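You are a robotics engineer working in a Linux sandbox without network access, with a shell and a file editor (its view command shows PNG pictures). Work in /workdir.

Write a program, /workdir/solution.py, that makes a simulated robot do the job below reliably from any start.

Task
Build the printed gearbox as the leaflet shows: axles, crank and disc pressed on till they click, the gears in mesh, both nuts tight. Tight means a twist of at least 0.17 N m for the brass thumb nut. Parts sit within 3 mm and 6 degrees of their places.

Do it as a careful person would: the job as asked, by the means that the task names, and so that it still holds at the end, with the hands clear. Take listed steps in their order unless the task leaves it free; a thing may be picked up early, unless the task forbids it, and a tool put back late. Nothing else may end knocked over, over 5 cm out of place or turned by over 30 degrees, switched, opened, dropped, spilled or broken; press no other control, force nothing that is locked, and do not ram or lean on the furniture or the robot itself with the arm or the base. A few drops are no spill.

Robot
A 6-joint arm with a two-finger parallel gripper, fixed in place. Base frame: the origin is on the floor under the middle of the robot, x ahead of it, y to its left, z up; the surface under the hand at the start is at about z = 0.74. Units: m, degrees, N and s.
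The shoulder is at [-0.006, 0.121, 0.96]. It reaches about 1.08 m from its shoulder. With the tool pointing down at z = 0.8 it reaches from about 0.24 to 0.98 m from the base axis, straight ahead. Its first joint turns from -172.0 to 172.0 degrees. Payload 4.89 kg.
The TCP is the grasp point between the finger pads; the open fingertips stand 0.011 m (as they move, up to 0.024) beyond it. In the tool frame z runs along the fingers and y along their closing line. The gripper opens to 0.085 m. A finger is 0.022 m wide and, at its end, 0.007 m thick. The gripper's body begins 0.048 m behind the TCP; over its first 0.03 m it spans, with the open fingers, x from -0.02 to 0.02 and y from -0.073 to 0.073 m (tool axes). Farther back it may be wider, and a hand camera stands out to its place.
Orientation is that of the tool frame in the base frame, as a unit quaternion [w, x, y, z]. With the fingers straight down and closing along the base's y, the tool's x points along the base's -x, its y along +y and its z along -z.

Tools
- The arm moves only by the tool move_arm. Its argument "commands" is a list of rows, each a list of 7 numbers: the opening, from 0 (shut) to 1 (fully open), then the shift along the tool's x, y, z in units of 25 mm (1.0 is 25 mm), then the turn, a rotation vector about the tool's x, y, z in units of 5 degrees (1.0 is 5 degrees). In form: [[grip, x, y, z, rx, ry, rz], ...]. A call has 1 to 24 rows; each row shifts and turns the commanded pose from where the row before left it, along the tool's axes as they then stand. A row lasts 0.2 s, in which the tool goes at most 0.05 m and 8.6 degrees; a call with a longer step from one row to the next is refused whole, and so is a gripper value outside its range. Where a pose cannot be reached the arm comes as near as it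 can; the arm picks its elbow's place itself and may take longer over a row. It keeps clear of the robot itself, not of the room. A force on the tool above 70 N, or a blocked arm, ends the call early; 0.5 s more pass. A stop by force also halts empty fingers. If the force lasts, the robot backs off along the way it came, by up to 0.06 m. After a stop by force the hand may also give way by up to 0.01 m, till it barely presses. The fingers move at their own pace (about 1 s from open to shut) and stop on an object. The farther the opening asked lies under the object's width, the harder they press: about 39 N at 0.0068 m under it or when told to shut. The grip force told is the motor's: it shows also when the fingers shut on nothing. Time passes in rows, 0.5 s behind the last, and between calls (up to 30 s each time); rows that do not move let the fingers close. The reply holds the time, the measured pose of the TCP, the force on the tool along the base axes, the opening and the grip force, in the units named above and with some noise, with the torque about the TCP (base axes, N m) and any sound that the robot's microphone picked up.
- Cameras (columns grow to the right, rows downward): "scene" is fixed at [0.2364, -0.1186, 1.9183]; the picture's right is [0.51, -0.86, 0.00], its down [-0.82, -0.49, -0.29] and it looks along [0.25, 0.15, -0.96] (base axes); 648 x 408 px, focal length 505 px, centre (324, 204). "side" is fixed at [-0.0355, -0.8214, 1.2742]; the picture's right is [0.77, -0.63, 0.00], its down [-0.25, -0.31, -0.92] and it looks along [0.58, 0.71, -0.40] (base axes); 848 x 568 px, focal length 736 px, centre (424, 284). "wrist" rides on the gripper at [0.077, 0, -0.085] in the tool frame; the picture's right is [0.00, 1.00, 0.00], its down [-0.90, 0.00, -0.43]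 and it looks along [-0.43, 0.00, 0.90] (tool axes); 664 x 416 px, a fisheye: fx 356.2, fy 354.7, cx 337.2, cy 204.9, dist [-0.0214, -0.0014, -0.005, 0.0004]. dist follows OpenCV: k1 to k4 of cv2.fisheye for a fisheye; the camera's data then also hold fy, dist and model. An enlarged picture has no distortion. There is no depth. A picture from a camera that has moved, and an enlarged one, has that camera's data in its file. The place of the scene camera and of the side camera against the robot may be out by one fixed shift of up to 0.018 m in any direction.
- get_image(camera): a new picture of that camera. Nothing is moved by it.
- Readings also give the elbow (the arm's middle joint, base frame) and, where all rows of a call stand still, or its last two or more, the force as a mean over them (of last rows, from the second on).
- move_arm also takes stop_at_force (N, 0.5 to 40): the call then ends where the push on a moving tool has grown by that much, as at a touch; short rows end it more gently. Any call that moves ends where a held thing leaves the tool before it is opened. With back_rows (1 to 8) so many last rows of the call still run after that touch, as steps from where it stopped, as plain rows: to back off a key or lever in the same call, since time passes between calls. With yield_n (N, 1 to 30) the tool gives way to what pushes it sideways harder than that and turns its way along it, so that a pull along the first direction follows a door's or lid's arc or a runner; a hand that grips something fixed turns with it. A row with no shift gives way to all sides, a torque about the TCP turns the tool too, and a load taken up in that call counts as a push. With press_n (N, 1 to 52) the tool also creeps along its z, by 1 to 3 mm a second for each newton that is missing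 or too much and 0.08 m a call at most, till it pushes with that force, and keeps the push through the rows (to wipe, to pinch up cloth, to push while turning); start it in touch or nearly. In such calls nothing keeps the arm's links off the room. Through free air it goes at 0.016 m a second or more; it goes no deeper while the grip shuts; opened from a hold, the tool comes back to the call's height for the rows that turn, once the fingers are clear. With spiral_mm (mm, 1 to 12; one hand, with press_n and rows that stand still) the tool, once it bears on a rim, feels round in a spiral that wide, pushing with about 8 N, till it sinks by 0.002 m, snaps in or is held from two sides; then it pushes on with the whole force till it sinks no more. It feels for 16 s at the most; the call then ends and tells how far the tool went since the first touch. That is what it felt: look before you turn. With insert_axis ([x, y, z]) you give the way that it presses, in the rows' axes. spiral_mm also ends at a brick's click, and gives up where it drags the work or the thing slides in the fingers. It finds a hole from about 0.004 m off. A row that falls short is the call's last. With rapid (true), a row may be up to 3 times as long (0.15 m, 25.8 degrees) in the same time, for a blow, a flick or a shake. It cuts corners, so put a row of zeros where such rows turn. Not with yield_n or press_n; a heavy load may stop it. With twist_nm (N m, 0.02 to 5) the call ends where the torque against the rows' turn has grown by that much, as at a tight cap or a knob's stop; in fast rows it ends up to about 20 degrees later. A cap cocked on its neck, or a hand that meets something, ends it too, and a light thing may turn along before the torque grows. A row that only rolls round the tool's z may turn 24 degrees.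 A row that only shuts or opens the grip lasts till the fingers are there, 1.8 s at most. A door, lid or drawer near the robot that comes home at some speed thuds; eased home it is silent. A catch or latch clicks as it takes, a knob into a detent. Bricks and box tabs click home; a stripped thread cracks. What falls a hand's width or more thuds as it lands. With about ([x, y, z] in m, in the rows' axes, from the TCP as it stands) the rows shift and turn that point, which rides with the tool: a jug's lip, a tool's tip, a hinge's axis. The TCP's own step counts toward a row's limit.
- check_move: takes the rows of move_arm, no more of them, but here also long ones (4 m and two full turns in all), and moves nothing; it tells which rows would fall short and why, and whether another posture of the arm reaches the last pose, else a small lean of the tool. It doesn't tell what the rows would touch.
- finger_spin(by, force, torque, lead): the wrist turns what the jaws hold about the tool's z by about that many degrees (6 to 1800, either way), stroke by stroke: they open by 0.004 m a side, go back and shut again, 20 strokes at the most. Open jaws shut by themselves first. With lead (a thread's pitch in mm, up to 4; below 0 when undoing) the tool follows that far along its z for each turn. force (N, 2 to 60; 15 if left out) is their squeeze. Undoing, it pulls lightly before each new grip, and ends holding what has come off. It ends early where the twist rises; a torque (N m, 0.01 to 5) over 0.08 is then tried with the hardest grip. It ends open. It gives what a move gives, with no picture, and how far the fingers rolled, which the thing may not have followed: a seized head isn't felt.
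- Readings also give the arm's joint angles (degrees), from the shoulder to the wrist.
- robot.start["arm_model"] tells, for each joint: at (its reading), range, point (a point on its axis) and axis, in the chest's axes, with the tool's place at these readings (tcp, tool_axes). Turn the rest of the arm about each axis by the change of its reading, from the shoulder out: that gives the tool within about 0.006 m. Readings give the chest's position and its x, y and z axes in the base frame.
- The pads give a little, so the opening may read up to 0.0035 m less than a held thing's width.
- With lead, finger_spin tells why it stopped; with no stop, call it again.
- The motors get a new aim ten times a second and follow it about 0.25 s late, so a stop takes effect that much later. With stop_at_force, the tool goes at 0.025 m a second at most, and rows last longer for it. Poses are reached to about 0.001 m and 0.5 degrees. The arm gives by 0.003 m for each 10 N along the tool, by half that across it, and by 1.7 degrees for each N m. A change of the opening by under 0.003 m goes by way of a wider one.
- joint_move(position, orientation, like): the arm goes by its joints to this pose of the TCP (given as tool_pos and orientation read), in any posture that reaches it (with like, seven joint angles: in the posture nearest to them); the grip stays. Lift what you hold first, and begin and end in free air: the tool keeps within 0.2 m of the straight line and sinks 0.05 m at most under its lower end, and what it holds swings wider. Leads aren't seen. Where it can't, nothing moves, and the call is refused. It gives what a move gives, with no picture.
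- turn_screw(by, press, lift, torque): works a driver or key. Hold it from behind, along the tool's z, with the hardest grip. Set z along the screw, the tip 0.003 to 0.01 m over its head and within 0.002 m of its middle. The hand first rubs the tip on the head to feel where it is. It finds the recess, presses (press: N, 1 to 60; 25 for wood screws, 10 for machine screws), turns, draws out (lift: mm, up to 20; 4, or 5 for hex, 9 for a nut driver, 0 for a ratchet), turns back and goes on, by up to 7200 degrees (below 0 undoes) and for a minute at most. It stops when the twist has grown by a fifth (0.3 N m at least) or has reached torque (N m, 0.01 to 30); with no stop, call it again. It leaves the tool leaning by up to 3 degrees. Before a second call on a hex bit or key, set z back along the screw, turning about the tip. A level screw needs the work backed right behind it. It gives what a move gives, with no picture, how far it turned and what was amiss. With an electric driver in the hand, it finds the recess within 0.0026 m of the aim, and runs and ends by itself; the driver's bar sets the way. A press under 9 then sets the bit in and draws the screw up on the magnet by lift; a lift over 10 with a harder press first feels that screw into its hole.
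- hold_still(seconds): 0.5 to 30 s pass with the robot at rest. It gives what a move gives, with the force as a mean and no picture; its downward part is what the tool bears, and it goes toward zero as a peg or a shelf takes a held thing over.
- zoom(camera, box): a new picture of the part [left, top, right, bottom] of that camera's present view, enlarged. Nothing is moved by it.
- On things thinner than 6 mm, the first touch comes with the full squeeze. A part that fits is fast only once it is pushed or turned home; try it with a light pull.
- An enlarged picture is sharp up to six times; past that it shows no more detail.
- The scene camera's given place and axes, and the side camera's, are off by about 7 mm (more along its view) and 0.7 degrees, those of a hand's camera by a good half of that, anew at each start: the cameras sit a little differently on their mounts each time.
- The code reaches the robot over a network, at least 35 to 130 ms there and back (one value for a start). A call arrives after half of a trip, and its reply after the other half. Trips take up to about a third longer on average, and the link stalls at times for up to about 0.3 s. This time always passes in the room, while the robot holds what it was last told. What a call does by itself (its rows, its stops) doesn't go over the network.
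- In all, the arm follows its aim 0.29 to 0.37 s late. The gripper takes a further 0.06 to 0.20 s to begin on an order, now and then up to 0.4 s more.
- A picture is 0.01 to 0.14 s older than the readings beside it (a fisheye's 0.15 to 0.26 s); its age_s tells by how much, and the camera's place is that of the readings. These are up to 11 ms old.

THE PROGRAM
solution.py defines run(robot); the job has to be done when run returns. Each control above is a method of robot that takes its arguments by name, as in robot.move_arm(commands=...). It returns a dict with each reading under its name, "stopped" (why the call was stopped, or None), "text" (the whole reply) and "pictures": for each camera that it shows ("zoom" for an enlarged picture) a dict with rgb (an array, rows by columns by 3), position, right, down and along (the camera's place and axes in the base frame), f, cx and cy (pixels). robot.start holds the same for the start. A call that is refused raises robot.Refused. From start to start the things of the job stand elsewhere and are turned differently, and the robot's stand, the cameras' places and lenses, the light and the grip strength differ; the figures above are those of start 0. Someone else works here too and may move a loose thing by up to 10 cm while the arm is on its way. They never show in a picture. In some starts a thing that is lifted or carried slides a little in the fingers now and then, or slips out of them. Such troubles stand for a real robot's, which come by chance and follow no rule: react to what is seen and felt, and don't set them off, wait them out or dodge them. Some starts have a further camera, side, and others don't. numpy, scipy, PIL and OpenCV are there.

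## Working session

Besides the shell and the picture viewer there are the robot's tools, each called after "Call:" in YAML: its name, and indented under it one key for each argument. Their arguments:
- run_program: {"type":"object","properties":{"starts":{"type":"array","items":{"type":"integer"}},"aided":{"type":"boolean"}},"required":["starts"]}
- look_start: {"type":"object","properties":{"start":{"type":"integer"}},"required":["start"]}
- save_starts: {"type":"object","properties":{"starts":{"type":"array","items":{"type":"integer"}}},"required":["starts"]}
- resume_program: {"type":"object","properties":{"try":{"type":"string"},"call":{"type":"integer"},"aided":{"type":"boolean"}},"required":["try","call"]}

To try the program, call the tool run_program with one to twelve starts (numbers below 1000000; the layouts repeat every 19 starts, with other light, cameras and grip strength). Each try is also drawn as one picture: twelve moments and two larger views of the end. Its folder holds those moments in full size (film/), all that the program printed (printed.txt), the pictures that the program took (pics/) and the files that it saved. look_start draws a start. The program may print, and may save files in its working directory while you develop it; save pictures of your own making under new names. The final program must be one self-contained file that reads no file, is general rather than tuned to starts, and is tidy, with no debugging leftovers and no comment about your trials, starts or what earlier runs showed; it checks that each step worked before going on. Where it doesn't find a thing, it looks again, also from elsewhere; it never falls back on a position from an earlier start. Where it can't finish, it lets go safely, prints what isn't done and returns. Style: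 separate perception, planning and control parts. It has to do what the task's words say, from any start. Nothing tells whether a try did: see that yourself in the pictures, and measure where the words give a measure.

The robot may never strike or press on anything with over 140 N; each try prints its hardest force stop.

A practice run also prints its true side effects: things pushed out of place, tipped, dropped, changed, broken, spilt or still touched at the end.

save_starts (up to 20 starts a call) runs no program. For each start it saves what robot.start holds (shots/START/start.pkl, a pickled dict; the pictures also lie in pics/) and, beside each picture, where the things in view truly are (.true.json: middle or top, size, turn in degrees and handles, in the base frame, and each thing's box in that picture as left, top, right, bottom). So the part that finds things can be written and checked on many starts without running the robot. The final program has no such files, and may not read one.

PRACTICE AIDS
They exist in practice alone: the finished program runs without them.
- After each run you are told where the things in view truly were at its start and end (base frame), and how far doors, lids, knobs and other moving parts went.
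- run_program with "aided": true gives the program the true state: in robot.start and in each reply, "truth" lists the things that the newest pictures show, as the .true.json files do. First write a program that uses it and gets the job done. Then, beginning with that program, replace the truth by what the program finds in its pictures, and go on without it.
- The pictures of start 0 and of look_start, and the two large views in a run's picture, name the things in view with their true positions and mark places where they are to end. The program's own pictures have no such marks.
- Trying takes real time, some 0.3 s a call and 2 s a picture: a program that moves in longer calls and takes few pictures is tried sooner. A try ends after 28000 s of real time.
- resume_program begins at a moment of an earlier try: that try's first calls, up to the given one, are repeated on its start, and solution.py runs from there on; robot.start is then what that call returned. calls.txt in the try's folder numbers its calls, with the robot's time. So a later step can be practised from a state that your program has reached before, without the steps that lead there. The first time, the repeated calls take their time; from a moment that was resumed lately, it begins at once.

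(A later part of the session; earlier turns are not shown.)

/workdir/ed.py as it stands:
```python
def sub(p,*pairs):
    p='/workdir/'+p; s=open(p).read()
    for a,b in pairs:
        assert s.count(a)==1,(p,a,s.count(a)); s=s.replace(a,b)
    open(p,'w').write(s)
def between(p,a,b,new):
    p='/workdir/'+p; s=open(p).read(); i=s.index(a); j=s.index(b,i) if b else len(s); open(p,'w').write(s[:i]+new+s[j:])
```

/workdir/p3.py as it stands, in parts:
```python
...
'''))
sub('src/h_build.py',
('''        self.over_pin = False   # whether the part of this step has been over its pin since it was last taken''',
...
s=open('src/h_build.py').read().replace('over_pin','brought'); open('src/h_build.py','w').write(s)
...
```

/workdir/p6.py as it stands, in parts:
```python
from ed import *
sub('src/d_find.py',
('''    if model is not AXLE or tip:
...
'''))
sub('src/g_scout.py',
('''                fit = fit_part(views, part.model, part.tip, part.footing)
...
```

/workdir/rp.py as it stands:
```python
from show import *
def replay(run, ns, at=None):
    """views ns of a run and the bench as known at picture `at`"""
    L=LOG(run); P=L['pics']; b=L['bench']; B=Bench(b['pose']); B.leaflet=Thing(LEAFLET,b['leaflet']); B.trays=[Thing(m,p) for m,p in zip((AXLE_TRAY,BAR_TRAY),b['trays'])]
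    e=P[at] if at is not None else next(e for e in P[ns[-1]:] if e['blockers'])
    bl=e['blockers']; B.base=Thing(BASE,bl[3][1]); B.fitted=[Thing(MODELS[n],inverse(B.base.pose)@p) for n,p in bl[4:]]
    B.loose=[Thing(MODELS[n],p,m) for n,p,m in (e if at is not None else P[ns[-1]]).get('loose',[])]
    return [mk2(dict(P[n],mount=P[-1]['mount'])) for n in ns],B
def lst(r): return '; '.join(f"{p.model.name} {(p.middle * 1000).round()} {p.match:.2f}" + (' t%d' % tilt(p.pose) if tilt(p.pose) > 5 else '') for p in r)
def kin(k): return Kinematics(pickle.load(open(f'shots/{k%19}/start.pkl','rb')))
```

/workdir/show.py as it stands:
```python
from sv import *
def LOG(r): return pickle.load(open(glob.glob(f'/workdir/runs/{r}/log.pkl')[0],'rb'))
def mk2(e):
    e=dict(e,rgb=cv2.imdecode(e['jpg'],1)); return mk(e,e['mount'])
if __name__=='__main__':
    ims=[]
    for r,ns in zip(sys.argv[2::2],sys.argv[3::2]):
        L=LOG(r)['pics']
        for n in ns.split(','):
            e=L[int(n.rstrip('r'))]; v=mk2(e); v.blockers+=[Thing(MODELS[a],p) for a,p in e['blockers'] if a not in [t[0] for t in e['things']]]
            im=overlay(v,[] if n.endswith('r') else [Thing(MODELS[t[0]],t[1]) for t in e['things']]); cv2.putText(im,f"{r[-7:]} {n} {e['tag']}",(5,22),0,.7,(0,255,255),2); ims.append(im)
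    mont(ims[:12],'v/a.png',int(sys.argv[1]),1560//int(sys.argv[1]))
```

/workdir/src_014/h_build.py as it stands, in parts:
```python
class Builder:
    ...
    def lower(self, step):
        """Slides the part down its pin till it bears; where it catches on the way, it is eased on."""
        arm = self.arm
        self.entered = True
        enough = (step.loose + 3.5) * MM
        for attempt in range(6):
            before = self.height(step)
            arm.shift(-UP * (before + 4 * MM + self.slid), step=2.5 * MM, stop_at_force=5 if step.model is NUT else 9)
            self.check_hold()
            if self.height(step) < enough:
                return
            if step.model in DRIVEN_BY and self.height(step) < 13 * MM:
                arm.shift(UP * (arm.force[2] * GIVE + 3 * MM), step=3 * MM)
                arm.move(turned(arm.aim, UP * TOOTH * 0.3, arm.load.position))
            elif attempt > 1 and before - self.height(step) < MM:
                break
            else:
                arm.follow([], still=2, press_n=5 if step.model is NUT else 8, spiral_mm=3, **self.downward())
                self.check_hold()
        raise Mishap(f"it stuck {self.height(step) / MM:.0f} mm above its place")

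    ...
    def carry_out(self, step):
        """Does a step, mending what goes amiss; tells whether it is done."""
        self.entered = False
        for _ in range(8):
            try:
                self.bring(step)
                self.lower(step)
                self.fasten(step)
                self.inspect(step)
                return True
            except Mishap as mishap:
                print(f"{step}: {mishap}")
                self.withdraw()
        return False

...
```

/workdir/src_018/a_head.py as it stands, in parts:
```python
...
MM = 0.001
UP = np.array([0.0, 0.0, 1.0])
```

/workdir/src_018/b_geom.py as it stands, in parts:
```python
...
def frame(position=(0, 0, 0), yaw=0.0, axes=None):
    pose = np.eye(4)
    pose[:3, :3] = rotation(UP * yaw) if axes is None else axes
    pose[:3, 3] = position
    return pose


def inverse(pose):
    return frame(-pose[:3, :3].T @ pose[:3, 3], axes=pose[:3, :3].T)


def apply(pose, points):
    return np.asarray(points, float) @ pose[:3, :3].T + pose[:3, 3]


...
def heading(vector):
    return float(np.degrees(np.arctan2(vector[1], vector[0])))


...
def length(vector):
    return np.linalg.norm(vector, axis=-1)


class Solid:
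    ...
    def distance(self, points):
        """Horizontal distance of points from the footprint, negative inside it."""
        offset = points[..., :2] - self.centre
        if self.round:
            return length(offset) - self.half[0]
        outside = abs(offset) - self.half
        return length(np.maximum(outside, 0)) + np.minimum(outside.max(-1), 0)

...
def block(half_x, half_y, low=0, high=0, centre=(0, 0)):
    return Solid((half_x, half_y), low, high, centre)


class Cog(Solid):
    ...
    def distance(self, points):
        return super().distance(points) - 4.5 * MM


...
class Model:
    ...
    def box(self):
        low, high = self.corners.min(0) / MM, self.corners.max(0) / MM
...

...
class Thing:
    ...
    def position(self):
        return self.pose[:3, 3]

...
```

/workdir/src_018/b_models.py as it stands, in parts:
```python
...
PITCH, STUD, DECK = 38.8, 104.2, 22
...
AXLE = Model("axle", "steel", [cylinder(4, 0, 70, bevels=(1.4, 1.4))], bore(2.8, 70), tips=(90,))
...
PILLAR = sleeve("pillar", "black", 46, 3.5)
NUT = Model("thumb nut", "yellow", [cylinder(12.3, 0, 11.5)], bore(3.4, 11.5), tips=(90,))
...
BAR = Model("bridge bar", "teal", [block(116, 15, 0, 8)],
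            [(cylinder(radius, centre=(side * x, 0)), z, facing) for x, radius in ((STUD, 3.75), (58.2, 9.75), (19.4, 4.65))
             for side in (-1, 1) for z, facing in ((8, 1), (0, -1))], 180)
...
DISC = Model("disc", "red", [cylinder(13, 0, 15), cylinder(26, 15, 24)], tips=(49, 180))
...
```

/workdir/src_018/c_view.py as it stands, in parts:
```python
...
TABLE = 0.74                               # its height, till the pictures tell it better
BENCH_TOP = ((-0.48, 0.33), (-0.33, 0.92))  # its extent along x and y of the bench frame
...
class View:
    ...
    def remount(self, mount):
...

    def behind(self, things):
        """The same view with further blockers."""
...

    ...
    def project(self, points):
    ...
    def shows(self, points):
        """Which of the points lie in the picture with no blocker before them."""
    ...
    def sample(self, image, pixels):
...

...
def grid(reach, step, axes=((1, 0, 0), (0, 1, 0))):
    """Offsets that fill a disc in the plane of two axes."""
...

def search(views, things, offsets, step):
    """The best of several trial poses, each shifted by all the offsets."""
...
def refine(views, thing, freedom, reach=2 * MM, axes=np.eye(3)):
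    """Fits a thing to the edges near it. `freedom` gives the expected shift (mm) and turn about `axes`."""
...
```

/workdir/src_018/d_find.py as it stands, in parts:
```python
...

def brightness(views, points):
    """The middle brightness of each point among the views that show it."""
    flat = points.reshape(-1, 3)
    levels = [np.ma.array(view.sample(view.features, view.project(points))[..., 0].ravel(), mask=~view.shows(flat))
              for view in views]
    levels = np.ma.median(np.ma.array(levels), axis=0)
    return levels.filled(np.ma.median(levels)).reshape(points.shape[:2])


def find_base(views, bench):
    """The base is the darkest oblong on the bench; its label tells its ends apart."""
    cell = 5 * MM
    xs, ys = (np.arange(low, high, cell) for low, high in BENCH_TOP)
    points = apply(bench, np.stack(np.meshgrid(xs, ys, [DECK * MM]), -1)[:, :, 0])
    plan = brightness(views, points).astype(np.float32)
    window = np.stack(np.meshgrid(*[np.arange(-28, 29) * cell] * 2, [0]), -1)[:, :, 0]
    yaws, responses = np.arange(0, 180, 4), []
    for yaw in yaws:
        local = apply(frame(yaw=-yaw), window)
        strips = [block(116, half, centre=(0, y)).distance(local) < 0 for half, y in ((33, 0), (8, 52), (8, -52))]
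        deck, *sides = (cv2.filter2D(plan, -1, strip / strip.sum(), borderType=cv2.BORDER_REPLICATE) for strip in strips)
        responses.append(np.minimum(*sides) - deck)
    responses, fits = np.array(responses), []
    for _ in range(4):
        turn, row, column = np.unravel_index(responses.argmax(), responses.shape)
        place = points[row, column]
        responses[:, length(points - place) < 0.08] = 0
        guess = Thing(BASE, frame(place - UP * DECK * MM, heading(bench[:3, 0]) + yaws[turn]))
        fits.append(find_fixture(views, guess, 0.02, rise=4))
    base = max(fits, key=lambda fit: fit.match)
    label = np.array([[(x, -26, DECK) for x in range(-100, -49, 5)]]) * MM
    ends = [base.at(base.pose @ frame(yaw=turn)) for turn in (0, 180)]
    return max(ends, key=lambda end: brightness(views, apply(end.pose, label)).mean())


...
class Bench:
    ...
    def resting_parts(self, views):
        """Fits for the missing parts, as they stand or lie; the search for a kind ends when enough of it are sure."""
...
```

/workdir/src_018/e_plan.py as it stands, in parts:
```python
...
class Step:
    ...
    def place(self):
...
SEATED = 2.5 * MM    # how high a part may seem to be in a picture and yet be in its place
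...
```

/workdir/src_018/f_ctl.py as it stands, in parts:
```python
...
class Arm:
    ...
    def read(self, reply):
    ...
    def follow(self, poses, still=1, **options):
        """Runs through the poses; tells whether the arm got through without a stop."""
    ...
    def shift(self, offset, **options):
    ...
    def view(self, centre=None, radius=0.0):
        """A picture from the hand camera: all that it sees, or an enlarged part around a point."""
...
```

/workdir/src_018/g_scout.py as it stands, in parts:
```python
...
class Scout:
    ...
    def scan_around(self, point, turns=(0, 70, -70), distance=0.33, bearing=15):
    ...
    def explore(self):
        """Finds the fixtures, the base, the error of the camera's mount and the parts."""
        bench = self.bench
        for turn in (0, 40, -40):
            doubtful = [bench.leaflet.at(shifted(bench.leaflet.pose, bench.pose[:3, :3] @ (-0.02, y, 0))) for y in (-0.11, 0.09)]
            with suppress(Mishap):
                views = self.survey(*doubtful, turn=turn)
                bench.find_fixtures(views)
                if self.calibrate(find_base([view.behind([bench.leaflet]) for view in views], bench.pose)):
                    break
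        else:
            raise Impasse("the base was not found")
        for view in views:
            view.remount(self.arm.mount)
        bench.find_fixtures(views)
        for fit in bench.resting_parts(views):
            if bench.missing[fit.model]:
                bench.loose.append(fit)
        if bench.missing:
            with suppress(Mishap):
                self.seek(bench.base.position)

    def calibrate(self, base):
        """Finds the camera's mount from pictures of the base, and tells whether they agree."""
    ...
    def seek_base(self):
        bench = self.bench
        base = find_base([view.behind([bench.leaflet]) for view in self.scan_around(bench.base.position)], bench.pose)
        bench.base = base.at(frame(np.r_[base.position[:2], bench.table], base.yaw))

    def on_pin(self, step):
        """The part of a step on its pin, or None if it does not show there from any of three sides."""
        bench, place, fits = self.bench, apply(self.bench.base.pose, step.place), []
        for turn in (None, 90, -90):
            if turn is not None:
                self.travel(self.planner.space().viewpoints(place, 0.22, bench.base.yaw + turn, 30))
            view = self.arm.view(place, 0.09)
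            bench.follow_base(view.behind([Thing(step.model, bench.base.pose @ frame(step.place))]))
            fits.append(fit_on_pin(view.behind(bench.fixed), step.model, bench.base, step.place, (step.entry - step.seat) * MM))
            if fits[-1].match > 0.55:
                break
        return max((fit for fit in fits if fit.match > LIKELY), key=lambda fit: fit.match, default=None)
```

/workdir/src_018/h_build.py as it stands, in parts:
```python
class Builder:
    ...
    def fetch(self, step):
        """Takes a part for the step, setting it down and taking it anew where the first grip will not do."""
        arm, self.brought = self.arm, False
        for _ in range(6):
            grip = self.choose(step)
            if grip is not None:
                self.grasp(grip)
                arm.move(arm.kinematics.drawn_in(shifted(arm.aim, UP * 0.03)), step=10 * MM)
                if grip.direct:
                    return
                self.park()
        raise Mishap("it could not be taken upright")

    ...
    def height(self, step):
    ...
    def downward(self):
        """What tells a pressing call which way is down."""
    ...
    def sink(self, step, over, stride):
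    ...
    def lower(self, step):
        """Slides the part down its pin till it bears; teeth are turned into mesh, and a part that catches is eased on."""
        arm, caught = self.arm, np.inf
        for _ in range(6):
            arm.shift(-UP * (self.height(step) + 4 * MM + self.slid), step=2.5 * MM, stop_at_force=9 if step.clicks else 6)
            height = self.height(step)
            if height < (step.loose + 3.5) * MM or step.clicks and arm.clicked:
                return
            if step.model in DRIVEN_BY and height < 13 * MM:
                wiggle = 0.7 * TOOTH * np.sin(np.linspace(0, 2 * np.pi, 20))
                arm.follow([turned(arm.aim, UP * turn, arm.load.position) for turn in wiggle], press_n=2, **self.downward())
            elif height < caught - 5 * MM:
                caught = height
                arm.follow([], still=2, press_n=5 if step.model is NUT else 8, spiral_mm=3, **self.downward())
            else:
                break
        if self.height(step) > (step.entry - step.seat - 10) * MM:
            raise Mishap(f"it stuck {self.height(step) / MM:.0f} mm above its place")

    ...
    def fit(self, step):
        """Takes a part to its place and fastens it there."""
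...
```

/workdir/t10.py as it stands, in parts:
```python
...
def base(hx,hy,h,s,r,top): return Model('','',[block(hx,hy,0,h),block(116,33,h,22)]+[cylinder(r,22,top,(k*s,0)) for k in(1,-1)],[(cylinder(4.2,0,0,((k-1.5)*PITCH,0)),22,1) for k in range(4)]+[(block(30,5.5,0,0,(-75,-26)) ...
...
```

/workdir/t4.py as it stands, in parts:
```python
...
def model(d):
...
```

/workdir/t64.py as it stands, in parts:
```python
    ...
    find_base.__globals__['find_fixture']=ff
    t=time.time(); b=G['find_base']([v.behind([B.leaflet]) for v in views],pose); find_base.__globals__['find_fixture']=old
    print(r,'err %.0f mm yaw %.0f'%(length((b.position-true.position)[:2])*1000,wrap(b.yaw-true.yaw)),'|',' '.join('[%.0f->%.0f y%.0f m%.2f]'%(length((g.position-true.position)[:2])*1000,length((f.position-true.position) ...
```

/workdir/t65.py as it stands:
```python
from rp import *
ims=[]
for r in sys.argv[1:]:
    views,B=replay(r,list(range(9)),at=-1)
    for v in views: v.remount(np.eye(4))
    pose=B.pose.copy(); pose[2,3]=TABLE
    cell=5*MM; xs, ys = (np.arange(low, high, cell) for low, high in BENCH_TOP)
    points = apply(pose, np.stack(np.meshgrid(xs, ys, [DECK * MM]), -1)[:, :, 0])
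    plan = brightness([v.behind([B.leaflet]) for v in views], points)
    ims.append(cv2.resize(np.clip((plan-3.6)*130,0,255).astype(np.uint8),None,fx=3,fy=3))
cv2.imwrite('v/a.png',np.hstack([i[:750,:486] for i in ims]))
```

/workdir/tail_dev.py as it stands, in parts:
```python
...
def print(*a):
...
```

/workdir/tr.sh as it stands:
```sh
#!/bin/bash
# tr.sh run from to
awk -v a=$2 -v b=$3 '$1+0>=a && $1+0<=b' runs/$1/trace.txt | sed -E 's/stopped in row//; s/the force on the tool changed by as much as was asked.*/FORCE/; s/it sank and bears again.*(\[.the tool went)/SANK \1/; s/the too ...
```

View /workdir/v/a.png

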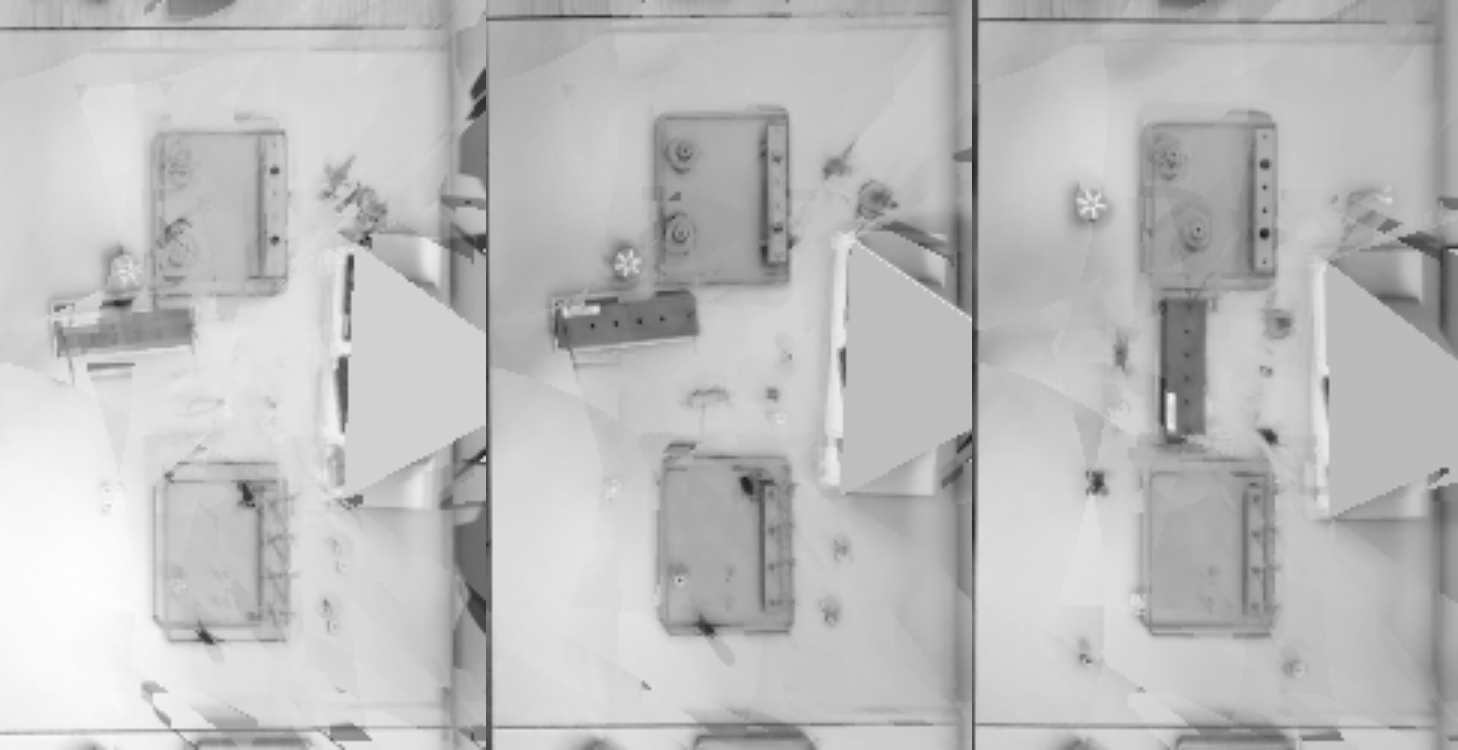

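```bash
cd /workdir; cat > t66.py <<'E'
from rp import *
r=sys.argv[1]; ns=[int(x) for x in sys.argv[2].split(',')]
views,B=replay(r,ns,at=int(sys.argv[3]))
L=LOG(r)['pics']
for n,v in zip(ns,views):
    out=[]
    for t in [B.base,*B.trays,*[p for p in B.loose if p.model in (DISC,BAR,PILLAR,NUT)]]:
        if v.shows(t.cloud).mean()>.7 and length(t.middle-v.eye)<.5:
            f=refine([v],search([v],[t],grid(.03,1.5*MM),1.5*MM),(2,2,0,0,0,0))
            if f.match>.45: out.append(f"{t.model.name[:6]} {((f.position-t.position)[:2]*1000).round().astype(int)} {f.match:.2f}")
    print(n,'t%.1f'%L[n]['t'],(v.eye*1000).round(),' | '.join(out))
E
python t66.py 018_start49 0,1,2,3,4,5,6,7,8,18,19,20,21,22,23,24,25,26 37; ./tr.sh 018_start49 0 30 150; ls runs/018_start49/pics | head -8; cat runs/018_start49/pics/$(ls runs/018_start49/pics | grep json | sed -n 5p)
```

```text
0 t5.1 [ 285.  423. 1104.] pillar [0 1] 0.75
1 t7.7 [ 525.  424. 1103.] axle t [0 0] 0.60 | pillar [ 0 -1] 0.81 | thumb  [0 0] 0.81 | pillar [0 0] 0.87 | thumb  [0 0] 0.88
2 t10.2 [ 703.  425. 1084.] thumb  [0 0] 0.82 | thumb  [0 1] 0.91
3 t13.8 [ 671.   16. 1105.] axle t [ 0 -5] 0.67 | pillar [0 1] 0.94 | bridge [0 0] 0.94
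4 t15.9 [ 529.   15. 1107.] bar tr [ 2 -1] 0.63 | pillar [0 1] 0.87 | bridge [-1 -1] 0.89
5 t18.5 [ 290.   12. 1105.] base [0 0] 0.82 | disc [0 0] 0.94
6 t22.2 [ 293. -398. 1105.] disc [0 1] 0.92
7 t26.2 [ 533. -394. 1108.] bar tr [ 0 -1] 0.67 | disc [0 2] 0.90 | bridge [0 0] 0.90
8 t28.6 [ 713. -393. 1084.] bridge [0 0] 0.92
18 t72.1 [ 308.  361. 1105.] axle t [-1  0] 0.66 | pillar [ 0 -1] 0.87
19 t74.8 [ 549.  363. 1104.] axle t [0 0] 0.60 | pillar [0 0] 0.88 | thumb  [0 0] 0.82 | pillar [0 0] 0.86 | thumb  [0 0] 0.80
20 t77.2 [ 741.  325. 1084.] thumb  [0 0] 0.81 | pillar [0 0] 0.87 | thumb  [0 0] 0.78
21 t80.5 [ 692.  -48. 1105.] pillar [0 0] 0.93
22 t82.7 [ 552.  -47. 1106.] bridge [0 0] 0.79
23 t85.2 [ 312.  -46. 1105.] base [ 0 -1] 0.77 | disc [0 0] 0.95
24 t89.0 [ 317. -458. 1105.] 
25 t91.6 [ 557. -455. 1104.] bar tr [ 1 -1] 0.64 | disc [0 1] 0.92 | bridge [0 0] 0.69
26 t94.0 [ 747. -494. 1082.] bar tr [-1  0] 0.58 | bridge [0 0] 0.86
 0.0 __init__<run [ 465.2 -287.3 1089.3] F [-0.6, -0.3, 0.6] Mz -0.03 gap 0.0854 0.0 
 5.1 send<travel [ 360.4 423. 1012.2] F [0.3, -0.5, 0.7] Mz -0.03 gap 0.0854 0.1 
 5.1 pic 0 scan<survey
 7.7 send<travel [ 600.8 424.4 1011.6] F [0.1, -0.6, 1.2] Mz 0.0 gap 0.0854 0.1 
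 7.7 pic 1 scan<survey
 10.2 send<travel [ 792.5 425.5 1006.6] F [0.2, -0.2, 0.0] Mz -0.02 gap 0.0854 0.0 
 10.2 pic 2 scan<survey
 13.8 send<travel [ 746.2 16. 1013.5] F [-0.5, -1.2, 0.4] Mz 0.02 gap 0.0854 0.0 
 13.8 pic 3 scan<survey
 15.9 send<travel [ 604.6 15.2 1014.8] F [0.2, 0.1, 0.5] Mz -0.03 gap 0.0854 0.1 
 15.9 pic 4 scan<survey
 18.5 send<travel [ 365.8 11.9 1013.9] F [0.3, -0.8, -0.3] Mz -0.02 gap 0.0854 0.2 
 18.5 pic 5 scan<survey
 22.2 send<travel [ 368.4 -397.8 1013.5] F [0.1, -0.2, -0.2] Mz -0.01 gap 0.0854 0.0 
 22.2 pic 6 scan<survey
 24.8 send<travel [ 608.5 -394.7 1016.1] F [0.6, 0.4, -0.3] Mz -0.03 gap 0.0854 0.0 
 26.2 send<travel [ 608.5 -394.7 1016.1] F [-0.8, 0.2, -0.5] Mz 0.03 gap 0.0854 0.0 
 26.2 pic 7 scan<survey
 28.6 send<travel [ 802.5 -393.7 1006.8] F [0.0, -0.4, 0.0] Mz 0.0 gap 0.0854 0.0 
 28.6 pic 8 scan<survey
000_scene.json
000_scene.png
000_side.json
000_side.png
000_wrist.json
000_wrist.png
003_wrist.json
003_wrist.png
{"position": [0.5239, 0.4234, 1.0957], "right": [-0.0099, 1.0, -0.0005], "down": [0.902, 0.0091, 0.4317], "along": [0.4316, 0.0038, -0.902], "f": 356.2, "cx": 337.2, "cy": 204.9, "fy": 354.7, "dist": [-0.0214, -0.0014, -0.005, 0.0004], "model": "fisheye", "age_s": 0.169}
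```

```bash
cd /workdir; cat > p7.py <<'E'
from ed import *
between('src/d_find.py','def brightness(','def find_base(','''def brightness(views, points):
    """The brightness of each point in the views that show it; the nearest of them count most."""
    flat = points.reshape(-1, 3)
    levels = [view.sample(view.features, view.project(points))[..., 0].ravel() for view in views]
    weights = [view.shows(flat) / length(flat - view.eye) ** 10 for view in views]
    levels = np.ma.average(np.ma.array(levels, mask=np.equal(weights, 0)), axis=0, weights=weights)
    return levels.filled(np.ma.median(levels)).reshape(points.shape[:2])


''')
sub('src/d_find.py',('''    for _ in range(4):
        turn, row, column''','''    for _ in range(12):
        turn, row, column'''))
E
python p7.py;  R=$(ls runs | grep "^01[4-8]_"); (python t64.py $(echo "$R" | awk 'NR%2') > v/o1.txt & python t64.py $(echo "$R" | awk 'NR%2==0') > v/o2.txt; wait); sort v/o1.txt v/o2.txt | cut -c5-100;  python t65.py 018_start49 015_start11 018_start48
```

```text
start1 err 8 mm yaw -0 | [1->8 y-5 m0.77] [663->662 y-77 m0.15] [83->84 y3 m0.28] [80->54 y3 m0.
start2 err 4 mm yaw 0 | [13->4 y-2 m0.68] [72->76 y-2 m0.39] [346->365 y90 m0.27] [90->78 y2 m0.
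start3 err 6 mm yaw -0 | [8->6 y1 m0.72] [305->337 y1 m0.23] [72->45 y5 m0.52] [89->72 y9 m0.29]
start4 err 4 mm yaw -0 | [9->4 y-4 m0.86] [74->43 y-8 m0.41] [339->365 y-28 m0.06] [86->81 y-4 m
start6 err 4 mm yaw -0 | [16->4 y-2 m0.84] [348->370 y-66 m0.23] [582->557 y-66 m0.15] [72->73 y
start7 err 3 mm yaw -0 | [8->3 y4 m0.71] [81->47 y4 m0.33] [80->78 y-8 m0.33] [328->320 y4 m0.16
start8 err 7 mm yaw -0 | [10->7 y-1 m0.77] [73->75 y-5 m0.28] [89->83 y-1 m0.33] [611->634 y67 m
start9 err 0 mm yaw 0 | [12->0 y-2 m0.83] [82->78 y-10 m0.35] [324->337 y38 m0.22] [84->62 y-2 m
start10 err 3 mm yaw 0 | [5->3 y-2 m0.82] [83->83 y2 m0.37] [78->48 y10 m0.43] [703->716 y-82 m0
start11 err 8 mm yaw -0 | [432->461 y86 m0.27] [350->339 y-82 m0.17] [704->725 y-78 m0.16] [407-
start12 err 3 mm yaw 0 | [3->3 y2 m0.79] [78->48 y6 m0.37] [82->75 y2 m0.32] [284->292 y-6 m0.26
start13 err 4 mm yaw 0 | [7->4 y-2 m0.75] [82->48 y-2 m0.41] [79->78 y-2 m0.30] [289->279 y-2 m0
start14 err 5 mm yaw 1 | [7->5 y-2 m0.70] [86->55 y2 m0.33] [74->43 y-6 m0.27] [347->347 y2 m0.2
start15 err 5 mm yaw -0 | [4->5 y-2 m0.76] [83->64 y6 m0.18] [77->73 y2 m0.37] [294->322 y-2 m0.
start16 err 4 mm yaw -0 | [16->4 y5 m0.67] [374->355 y-47 m0.23] [351->362 y-43 m0.27] [82->76 y
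start5 err 1 mm yaw -0 | [14->1 y-4 m0.77] [351->348 y76 m0.28] [79->78 y-8 m0.31] [84->78 y4 m0
start0 err 8 mm yaw 0 | [6->8 y3 m0.84] [420->443 y71 m0.27] [387->384 y75 m0.20] [86->85 y-1 m0
start1 err 7 mm yaw 0 | [2->7 y-5 m0.75] [348->365 y-77 m0.24] [664->654 y-77 m0.17] [82->53 y3 
start16 err 4 mm yaw -1 | [18->4 y-0 m0.68] [355->362 y-44 m0.25] [376->370 y-48 m0.19] [638->66
start17 err 3 mm yaw -0 | [16->3 y-4 m0.79] [80->51 y-4 m0.23] [82->87 y-8 m0.27] [337->356 y-12
start18 err 1 mm yaw 3 | [10->1 y5 m0.79] [690->666 y81 m0.23] [89->77 y1 m0.32] [75->78 y-7 m0.
start2 err 5 mm yaw 0 | [13->5 y-3 m0.71] [346->366 y89 m0.27] [71->75 y-3 m0.39] [90->79 y9 m0.
start3 err 5 mm yaw -0 | [7->5 y-6 m0.71] [297->320 y-2 m0.24] [313->301 y-46 m0.25] [74->35 y10
start7 err 3 mm yaw -0 | [2->3 y0 m0.72] [80->80 y8 m0.29] [81->77 y-8 m0.33] [328->341 y4 m0.15
start20 err 6 mm yaw -1 | [348->369 y-75 m0.27] [2->6 y1 m0.75] [415->408 y-71 m0.26] [285->289 
start21 err 5 mm yaw 0 | [16->5 y-7 m0.73] [70->43 y-3 m0.49] [93->76 y5 m0.29] [346->335 y89 m0
start22 err 5 mm yaw 0 | [3->5 y2 m0.78] [82->81 y-2 m0.32] [78->74 y2 m0.35] [306->322 y-2 m0.3
start26 err 3 mm yaw 0 | [3->3 y-4 m0.78] [79->77 y4 m0.38] [81->46 y0 m0.36] [345->345 y8 m0.17
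start27 err 3 mm yaw -0 | [15->3 y-2 m0.65] [66->43 y-6 m0.38] [631->639 y70 m0.21] [389->369 y7
start28 err 4 mm yaw 0 | [16->4 y-3 m0.75] [89->82 y-11 m0.19] [352->350 y29 m0.17] [336->363 y3
start36 err 1 mm yaw 0 | [10->1 y0 m0.86] [81->74 y-4 m0.38] [80->100 y0 m0.27] [348->361 y-8 m0
start37 err 5 mm yaw -0 | [10->5 y-1 m0.72] [72->74 y-13 m0.20] [89->81 y-1 m0.34] [415->410 y79
start38 err 1 mm yaw 0 | [194->185 y-38 m0.17] [10->1 y2 m0.76] [400->401 y74 m0.22] [422->410 y
start39 err 2 mm yaw 0 | [11->2 y-2 m0.78] [84->77 y2 m0.42] [79->49 y2 m0.36] [405->396 y70 m0.
start42 err 7 mm yaw 2 | [14->7 y-2 m0.85] [341->334 y82 m0.29] [67->40 y-2 m0.33] [93->85 y-2 m
start43 err 3 mm yaw -0 | [14->3 y-3 m0.77] [70->43 y-3 m0.31] [90->83 y-7 m0.34] [346->344 y77 
start44 err 4 mm yaw -0 | [15->4 y-2 m0.78] [370->366 y-66 m0.29] [67->43 y6 m0.52] [94->74 y-14
start48 err 8 mm yaw 1 | [11->8 y-2 m0.71] [88->83 y6 m0.30] [73->73 y2 m0.25] [316->310 y-2 m0.
start49 err 156 mm yaw -95 | [429->457 y-90 m0.22] [608->596 y14 m0.16] [773->786 y86 m0.18] [33
start50 err 11 mm yaw -1 | [10->11 y-7 m0.76] [83->82 y1 m0.31] [83->72 y-23 m0.18] [267->285 y-
```

View /workdir/v/a.png

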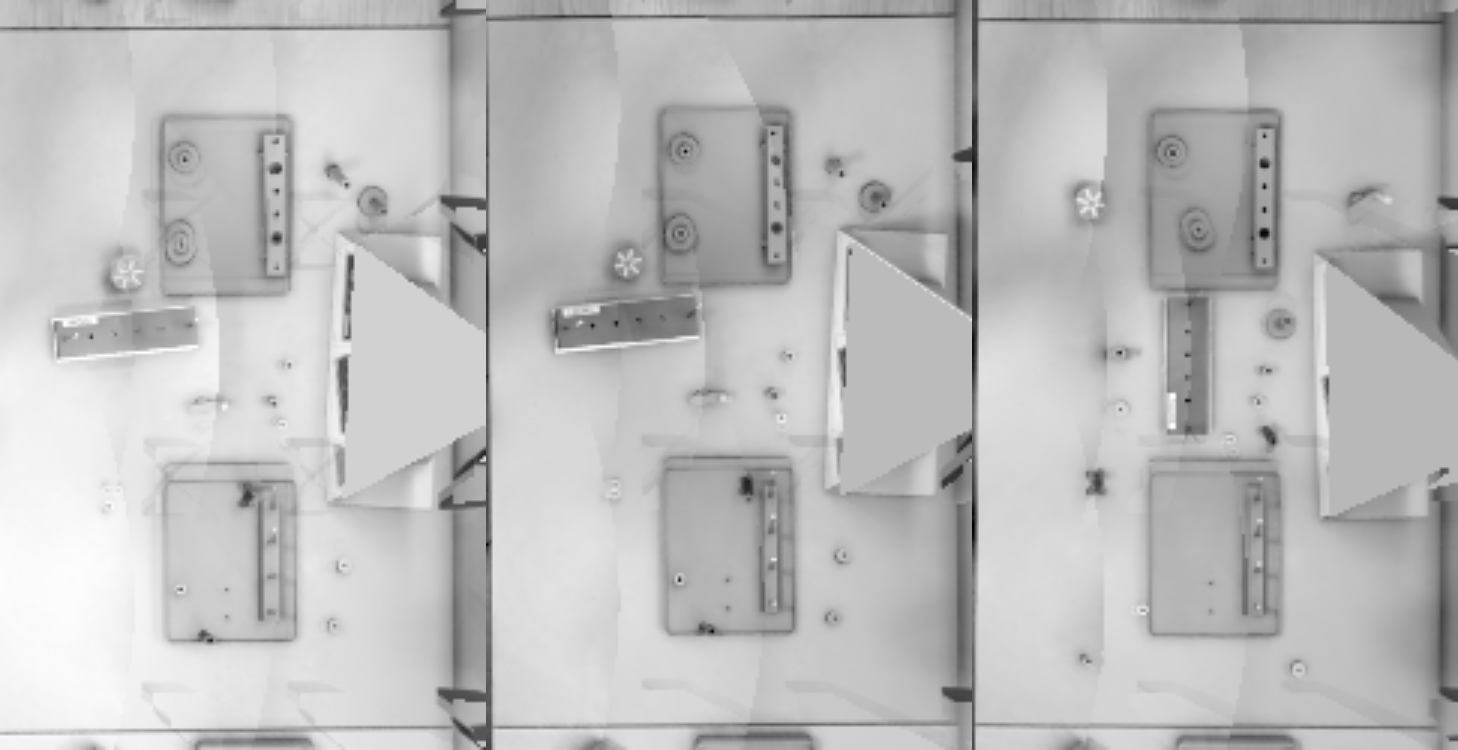

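```bash
cd /workdir; cat > t67.py <<'E'
from rp import *
r=sys.argv[1]
views,B=replay(r,list(range(9)),at=-1)
for v in views: v.remount(np.eye(4))
pose=B.pose.copy(); pose[2,3]=TABLE
cell=5*MM; xs, ys = (np.arange(low, high, cell) for low, high in BENCH_TOP)
points = apply(pose, np.stack(np.meshgrid(xs, ys, [DECK * MM]), -1)[:, :, 0])
plan = brightness([v.behind([B.leaflet]) for v in views], points).astype(np.float32)
window = np.stack(np.meshgrid(*[np.arange(-28, 29) * cell] * 2, [0]), -1)[:, :, 0]
i=np.unravel_index(length((points-B.base.position)[...,:2]).argmin(),plan.shape); print(i,B.base.yaw,heading(pose[:3,0]))
R=[]
for yaw in np.arange(0,180,4):
    local = apply(frame(yaw=-yaw), window)
    strips = [block(116, half, centre=(0, y)).distance(local) < 0 for half, y in ((33, 0), (8, 52), (8, -52))]
    deck, *sides = (cv2.filter2D(plan, -1, strip / strip.sum(), borderType=cv2.BORDER_REPLICATE) for strip in strips)
    R.append(np.minimum(*sides)-deck)
    if yaw<9 or yaw>165: print(yaw,deck[i],[s[i] for s in sides],R[-1].max())
R=np.array(R); print(R.max(), np.unravel_index(R.argmax(),R.shape))
cv2.imwrite('v/a.png',cv2.resize(np.hstack([np.clip(R.max(0)*500,0,255),np.clip((plan-3.0)*100,0,255)]).astype(np.uint8),None,fx=3,fy=3))
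E
python t67.py 018_start49
```

```text
(np.int64(111), np.int64(43)) -185.7795426891484 0.5421990752220154
0 4.978657 [np.float32(5.322496), np.float32(5.0772095)] 0.20366287
4 4.9951367 [np.float32(5.3292365), np.float32(5.0790186)] 0.22831917
8 5.013647 [np.float32(5.2954116), np.float32(5.0744605)] 0.24697113
168 4.953227 [np.float32(5.0396404), np.float32(5.3276997)] 0.20004272
172 4.952405 [np.float32(4.9994664), np.float32(5.3303723)] 0.18447065
176 4.96832 [np.float32(5.0137973), np.float32(5.3237066)] 0.16967678
0.27667713 (np.int64(21), np.int64(183), np.int64(89))
```

View /workdir/v/a.png

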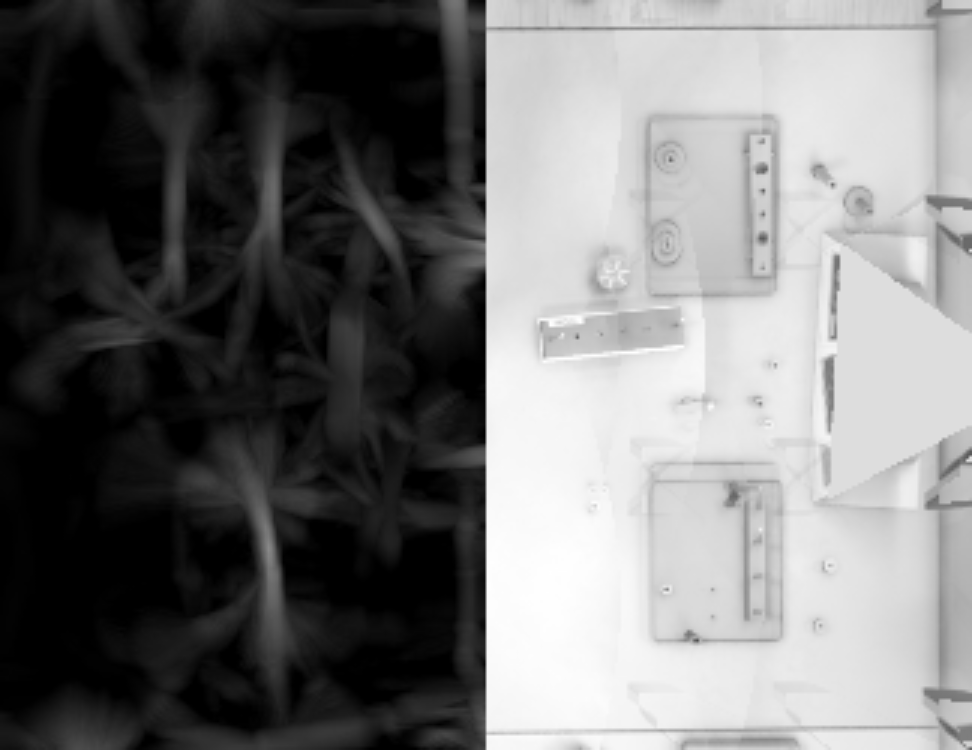

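```bash
cd /workdir; cat > t68.py <<'E'
from rp import *
for r in sys.argv[1:]:
    views,B=replay(r,list(range(9)),at=-1)
    for v in views: v.remount(np.eye(4))
    pose=B.pose.copy(); pose[2,3]=TABLE
    cell=5*MM; xs, ys = (np.arange(low, high, cell) for low, high in BENCH_TOP)
    points = apply(pose, np.stack(np.meshgrid(xs, ys, [DECK * MM]), -1)[:, :, 0])
    plan = brightness([v.behind([B.leaflet]) for v in views], points).astype(np.float32)
    for tray in B.trays: plan[tray.model.box.distance(apply(inverse(tray.pose), points)) < 0.01] = np.median(plan)
    window = np.stack(np.meshgrid(*[np.arange(-28, 29) * cell] * 2, [0]), -1)[:, :, 0]
    D=length((points-B.base.position)[...,:2]); out=[]
    F={'min':[], 'mean':[], 'ring':[]}
    for yaw in np.arange(0,180,4):
        local = apply(frame(yaw=-yaw), window)
        strips = [block(*h, centre=c).distance(local) < 0 for h,c in (((112,28),(0,0)), ((116,9),(0,46)), ((116,9),(0,-46)),((8,33),(128,0)),((8,33),(-128,0)))]
        deck, *s = (cv2.filter2D(plan, -1, strip / strip.sum(), borderType=cv2.BORDER_REPLICATE) for strip in strips)
        F['min'].append(np.minimum(s[0],s[1])-deck); F['mean'].append((s[0]+s[1])/2-deck); F['ring'].append((2*np.minimum(s[0],s[1])+np.minimum(s[2],s[3]))/3-deck)
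    for n,R in F.items():
        R=np.array(R).max(0); near=np.where(D<.08,R,0); out.append('%s %.2f/%.2f d%.0f'%(n,near.max(),R[D>.13].max(),D.ravel()[near.argmax()]*1000))
    print(r,' | '.join(out),flush=True)
E
R=$(ls runs | grep "^01[5-8]_"); (python t68.py $(echo "$R" | awk 'NR%2') > v/o1.txt & python t68.py $(echo "$R" | awk 'NR%2==0') > v/o2.txt; wait); sort v/o1.txt v/o2.txt | cut -c5-100
```

```text
start10 min 0.39/0.24 d5 | mean 0.41/0.39 d2 | ring 0.35/0.17 d5
start11 min 0.32/0.22 d21 | mean 0.39/0.26 d12 | ring 0.32/0.21 d9
start12 min 0.33/0.18 d8 | mean 0.37/0.23 d8 | ring 0.32/0.17 d4
start13 min 0.35/0.19 d10 | mean 0.38/0.27 d4 | ring 0.33/0.19 d8
start14 min 0.45/0.23 d7 | mean 0.46/0.30 d7 | ring 0.43/0.19 d7
start15 min 0.40/0.27 d5 | mean 0.42/0.34 d9 | ring 0.36/0.20 d9
start16 min 0.29/0.23 d13 | mean 0.39/0.27 d6 | ring 0.28/0.21 d13
start5 min 0.43/0.22 d9 | mean 0.43/0.28 d9 | ring 0.41/0.20 d5
start0 min 0.35/0.24 d8 | mean 0.39/0.44 d9 | ring 0.33/0.24 d20
start1 min 0.39/0.28 d5 | mean 0.40/0.42 d10 | ring 0.36/0.19 d4
start16 min 0.29/0.23 d15 | mean 0.37/0.25 d1 | ring 0.27/0.19 d6
start17 min 0.43/0.24 d18 | mean 0.46/0.25 d12 | ring 0.38/0.18 d17
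start18 min 0.38/0.38 d10 | mean 0.42/0.42 d8 | ring 0.36/0.19 d7
start2 min 0.42/0.23 d6 | mean 0.42/0.25 d3 | ring 0.34/0.20 d6
start3 min 0.28/0.25 d7 | mean 0.29/0.29 d10 | ring 0.28/0.20 d3
start7 min 0.42/0.21 d2 | mean 0.44/0.29 d2 | ring 0.40/0.20 d5
start20 min 0.35/0.25 d7 | mean 0.41/0.34 d12 | ring 0.34/0.19 d7
start21 min 0.46/0.23 d10 | mean 0.48/0.28 d15 | ring 0.42/0.20 d5
start22 min 0.36/0.27 d3 | mean 0.42/0.28 d3 | ring 0.33/0.24 d3
start26 min 0.42/0.23 d3 | mean 0.44/0.54 d2 | ring 0.39/0.22 d5
start27 min 0.44/0.27 d14 | mean 0.44/0.36 d14 | ring 0.35/0.19 d9
start28 min 0.40/0.27 d16 | mean 0.41/0.31 d13 | ring 0.34/0.18 d17
start36 min 0.43/0.23 d11 | mean 0.47/0.25 d11 | ring 0.38/0.22 d11
start37 min 0.39/0.22 d17 | mean 0.41/0.27 d5 | ring 0.37/0.24 d6
start38 min 0.29/0.29 d7 | mean 0.34/0.53 d19 | ring 0.26/0.25 d14
start39 min 0.43/0.25 d11 | mean 0.43/0.30 d11 | ring 0.38/0.21 d7
start42 min 0.44/0.23 d6 | mean 0.45/0.34 d6 | ring 0.40/0.19 d14
start43 min 0.48/0.23 d11 | mean 0.48/0.25 d4 | ring 0.42/0.20 d7
start44 min 0.39/0.22 d11 | mean 0.41/0.26 d11 | ring 0.35/0.19 d1
start48 min 0.40/0.22 d15 | mean 0.41/0.25 d15 | ring 0.38/0.21 d18
start49 min 0.23/0.30 d6 | mean 0.31/0.34 d2 | ring 0.26/0.22 d12
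start50 min 0.37/0.26 d12 | mean 0.39/0.30 d12 | ring 0.35/0.23 d12
```

```bash
cd /workdir; cat > t69.py <<'E'
import glob,re,os,collections
C=collections.Counter()
for d in sorted(glob.glob('runs/01[4-9]_*')+glob.glob('runs/02*_*')):
    if not os.path.exists(d+'/trace.txt'): continue
    L=open(d+'/trace.txt',errors='ignore').read().split('\n'); step=None; seq=[]; odd=False
    for l in L:
        m=re.search(r'===== (\d+) the (.*) at',l)
        if m: step=m.group(1)+' '+m.group(2)
        m=re.search(r'held@\[(.*?)\] F \[(.*?)\].*?gap (\S+) (\S+)(.*)',l)
        if m and 'send<lower' in l:
            x,y,z=map(float,m.group(1).split()); fz=float(m.group(2).split(',')[2]); sp='[0.' in m.group(5) or '[-0.' in m.group(5)
            if sp:
                why=re.sub(r'.*\] ','',m.group(5)).strip()[:60]; C[(step.split(' ',1)[1],why[3:30])]+=1
                if 'sank' not in l: odd=True
            seq.append(f"({y:.1f},{z:.1f} F{fz:.0f}{' SNAP' if 'snap' in l else ''}{' sp:'+why[:50] if sp else ''})"); g=m.group(4)
        elif seq:
            if odd: print(d[5:],step,'grip',g,' '.join(seq), l[:90] if '!!' in l else '')
            seq=[]; odd=False
for k,v in sorted(C.items()): print(k,v)
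E
python t69.py
```

```text
017_start20 11 pillar grip 23.8 (-0.4,32.5 F-1) (-2.5,-1.2 F10 sp:) (-2.5,-1.2 F2) 
018_start44 1 axle grip 20.4 (-0.5,0.0 F1) (-1.4,-2.5 F8 sp:) (-1.6,-14.7 F15) 
018_start44 1 axle grip 20.3 (-0.9,0.3 F-1) (0.5,-4.6 F8 sp:) (-0.4,-16.9 F12) 
('axle', '') 2
('axle', 'pped in row 2: it sank and ') 4
('blue gear', 'pped in row 2: it sank and ') 1
('bridge bar', 'pped in row 2: it sank and ') 9
('long spacer', 'pped in row 2: it sank and ') 2
('output gear', 'pped in row 2: it sank and ') 1
('pillar', '') 1
('pillar', 'pped in row 2: it sank and ') 5
('short spacer', 'pped in row 2: it sank and ') 1
('thumb nut', 'pped in row 2: it sank and ') 5
```

```bash
cd /workdir; cat > p8.py <<'E'
from ed import *
between('src/d_find.py','def find_base(','    responses, fits = np.array','''def find_base(views, bench):
    """The base is an oblong that is darker than all around it, the trays aside; its label tells its ends apart."""
    cell, views = 5 * MM, [view.behind([bench.leaflet]) for view in views]
    xs, ys = (np.arange(low, high, cell) for low, high in BENCH_TOP)
    points = apply(bench.pose, np.stack(np.meshgrid(xs, ys, [DECK * MM]), -1)[:, :, 0])
    plan = brightness(views, points).astype(np.float32)
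    for tray in bench.trays:
        plan[tray.model.box.distance(apply(inverse(tray.pose), points)) < 0.01] = np.median(plan)
    window = np.stack(np.meshgrid(*[np.arange(-28, 29) * cell] * 2, [0]), -1)[:, :, 0]
    areas = [block(112, 28), *(block(116, 9, centre=(0, y)) for y in (-46, 46)), *(block(8, 33, centre=(x, 0)) for x in (-128, 128))]
    yaws, responses = np.arange(0, 180, 4), []
    for yaw in yaws:
        strips = [area.distance(apply(frame(yaw=-yaw), window)) < 0 for area in areas]
        deck, *around = (cv2.filter2D(plan, -1, strip / strip.sum(), borderType=cv2.BORDER_REPLICATE) for strip in strips)
        responses.append((2 * np.minimum(*around[:2]) + np.minimum(*around[2:])) / 3 - deck)
''')
sub('src/d_find.py',('for _ in range(12):\n        turn, row','for _ in range(8):\n        turn, row'),
('heading(bench[:3, 0]) + yaws[turn]','heading(bench.pose[:3, 0]) + yaws[turn]'))
sub('src/g_scout.py',
('self.calibrate(find_base([view.behind([bench.leaflet]) for view in views], bench.pose))','self.calibrate(find_base(views, bench))'),
('find_base([view.behind([bench.leaflet]) for view in self.scan_around(bench.base.position)], bench.pose)','find_base(self.scan_around(bench.base.position), bench)'),
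('''        for fit in bench.resting_parts(views):
''','''        for fit in sorted(bench.resting_parts(views), key=lambda fit: 0.15 * bool(fit.tip) - fit.match):
'''),
('''            if fits[-1].match > 0.55:
''','''            if fits[-1].match > 0.55 and (turn is not None or fits[-1].position[2] < place[2] + SEATED):
'''))
sub('src/h_build.py',
('''        for _ in range(6):
            arm.shift(-UP * (self.height(step) + 4 * MM''','''        for attempt in range(6):
            arm.shift(-UP * (self.height(step) + 4 * MM'''),
('''            elif height < caught - 5 * MM:
                caught = height
                arm.follow([], still=2, press_n=5 if step.model is NUT else 8, spiral_mm=3, **self.downward())
            else:
''','''            elif step.model is AXLE and attempt < 2 and height > 10 * MM:
                self.sink(step, 3 * MM, 2 * MM)
            elif height < caught - 5 * MM:
                caught = height
                timed_out = arm.follow([], still=2, press_n=5 if step.model is NUT else 8, spiral_mm=3, **self.downward())
                if timed_out and self.height(step) > caught - 6 * MM:
                    break
            else:
'''))
E
python p8.py; sed -i "s/\[v.behind(\[B.leaflet\]) for v in views\],pose)/views,B)/; s/pose=B.pose.copy(); pose\[2,3\]=TABLE/B.pose[2,3]=TABLE/" t64.py;  R=$(ls runs | grep "^01[4-8]_"); (python t64.py $(echo "$R" | awk 'NR%2') > v/o1.txt & python t64.py $(echo "$R" | awk 'NR%2==0') > v/o2.txt; wait); sort v/o1.txt v/o2.txt | cut -c5-56 | paste - -
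```

```text
start1 err 8 mm yaw -0 | [4->8 y-1 m0.77] [82->84 y7	start2 err 4 mm yaw 0 | [2->4 y2 m0.72] [80->77 y2 m
start3 err 6 mm yaw -0 | [8->6 y-7 m0.73] [606->635 	start4 err 4 mm yaw -0 | [7->4 y-8 m0.86] [550->578 
start6 err 4 mm yaw -0 | [6->4 y-6 m0.84] [75->73 y2	start7 err 3 mm yaw -0 | [9->3 y-4 m0.71] [367->373 
start8 err 7 mm yaw -0 | [13->7 y-5 m0.77] [68->37 y	start9 err 0 mm yaw 0 | [9->0 y2 m0.83] [110->120 y-
start10 err 3 mm yaw 0 | [5->3 y6 m0.82] [78->60 y-2	start11 err 8 mm yaw -0 | [9->8 y-6 m0.78] [720->742
start12 err 3 mm yaw 0 | [4->3 y-10 m0.78] [473->461	start13 err 4 mm yaw 0 | [8->4 y-6 m0.75] [467->457 
start14 err 5 mm yaw 1 | [7->5 y-2 m0.70] [86->55 y6	start15 err 5 mm yaw -0 | [9->5 y-6 m0.76] [606->630
start16 err 4 mm yaw -0 | [13->4 y5 m0.67] [640->667	start5 err 1 mm yaw -0 | [5->1 y0 m0.77] [79->77 y-4
start0 err 8 mm yaw 0 | [20->8 y-1 m0.85] [605->593 	start1 err 7 mm yaw 0 | [4->7 y-1 m0.75] [81->84 y7 
start16 err 4 mm yaw -1 | [6->4 y-12 m0.68] [646->66	start17 err 3 mm yaw -0 | [17->3 y-4 m0.79] [85->48 
start18 err 1 mm yaw 3 | [7->1 y5 m0.79] [590->581 y	start2 err 5 mm yaw 0 | [6->5 y-3 m0.70] [634->659 y
start3 err 5 mm yaw -0 | [3->5 y-6 m0.71] [607->635 	start7 err 3 mm yaw -0 | [5->3 y-4 m0.72] [85->80 y4
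start20 err 6 mm yaw -1 | [7->6 y-3 m0.75] [194->166	start21 err 5 mm yaw 0 | [5->5 y1 m0.78] [83->82 y1 
start22 err 5 mm yaw 0 | [3->5 y-6 m0.78] [612->635 	start26 err 3 mm yaw 0 | [5->3 y-4 m0.78] [624->657 
start27 err 3 mm yaw -0 | [9->3 y-2 m0.65] [73->43 y	start28 err 4 mm yaw 0 | [17->4 y-3 m0.75] [99->115 
start36 err 1 mm yaw 0 | [11->1 y0 m0.86] [100->69 y	start37 err 5 mm yaw -0 | [6->5 y-5 m0.72] [584->586
start38 err 1 mm yaw 0 | [14->1 y2 m0.76] [693->717 	start39 err 2 mm yaw 0 | [7->2 y-2 m0.78] [419->427 
start42 err 7 mm yaw 2 | [14->7 y-2 m0.85] [236->239	start43 err 3 mm yaw -0 | [7->3 y-3 m0.77] [619->648
start44 err 5 mm yaw -0 | [1->5 y-6 m0.74] [128->142	start48 err 8 mm yaw 1 | [18->8 y-6 m0.71] [461->435
start49 err 4 mm yaw -179 | [12->4 y-2 m0.75] [719->	start50 err 11 mm yaw -1 | [12->11 y-7 m0.76] [472->
```

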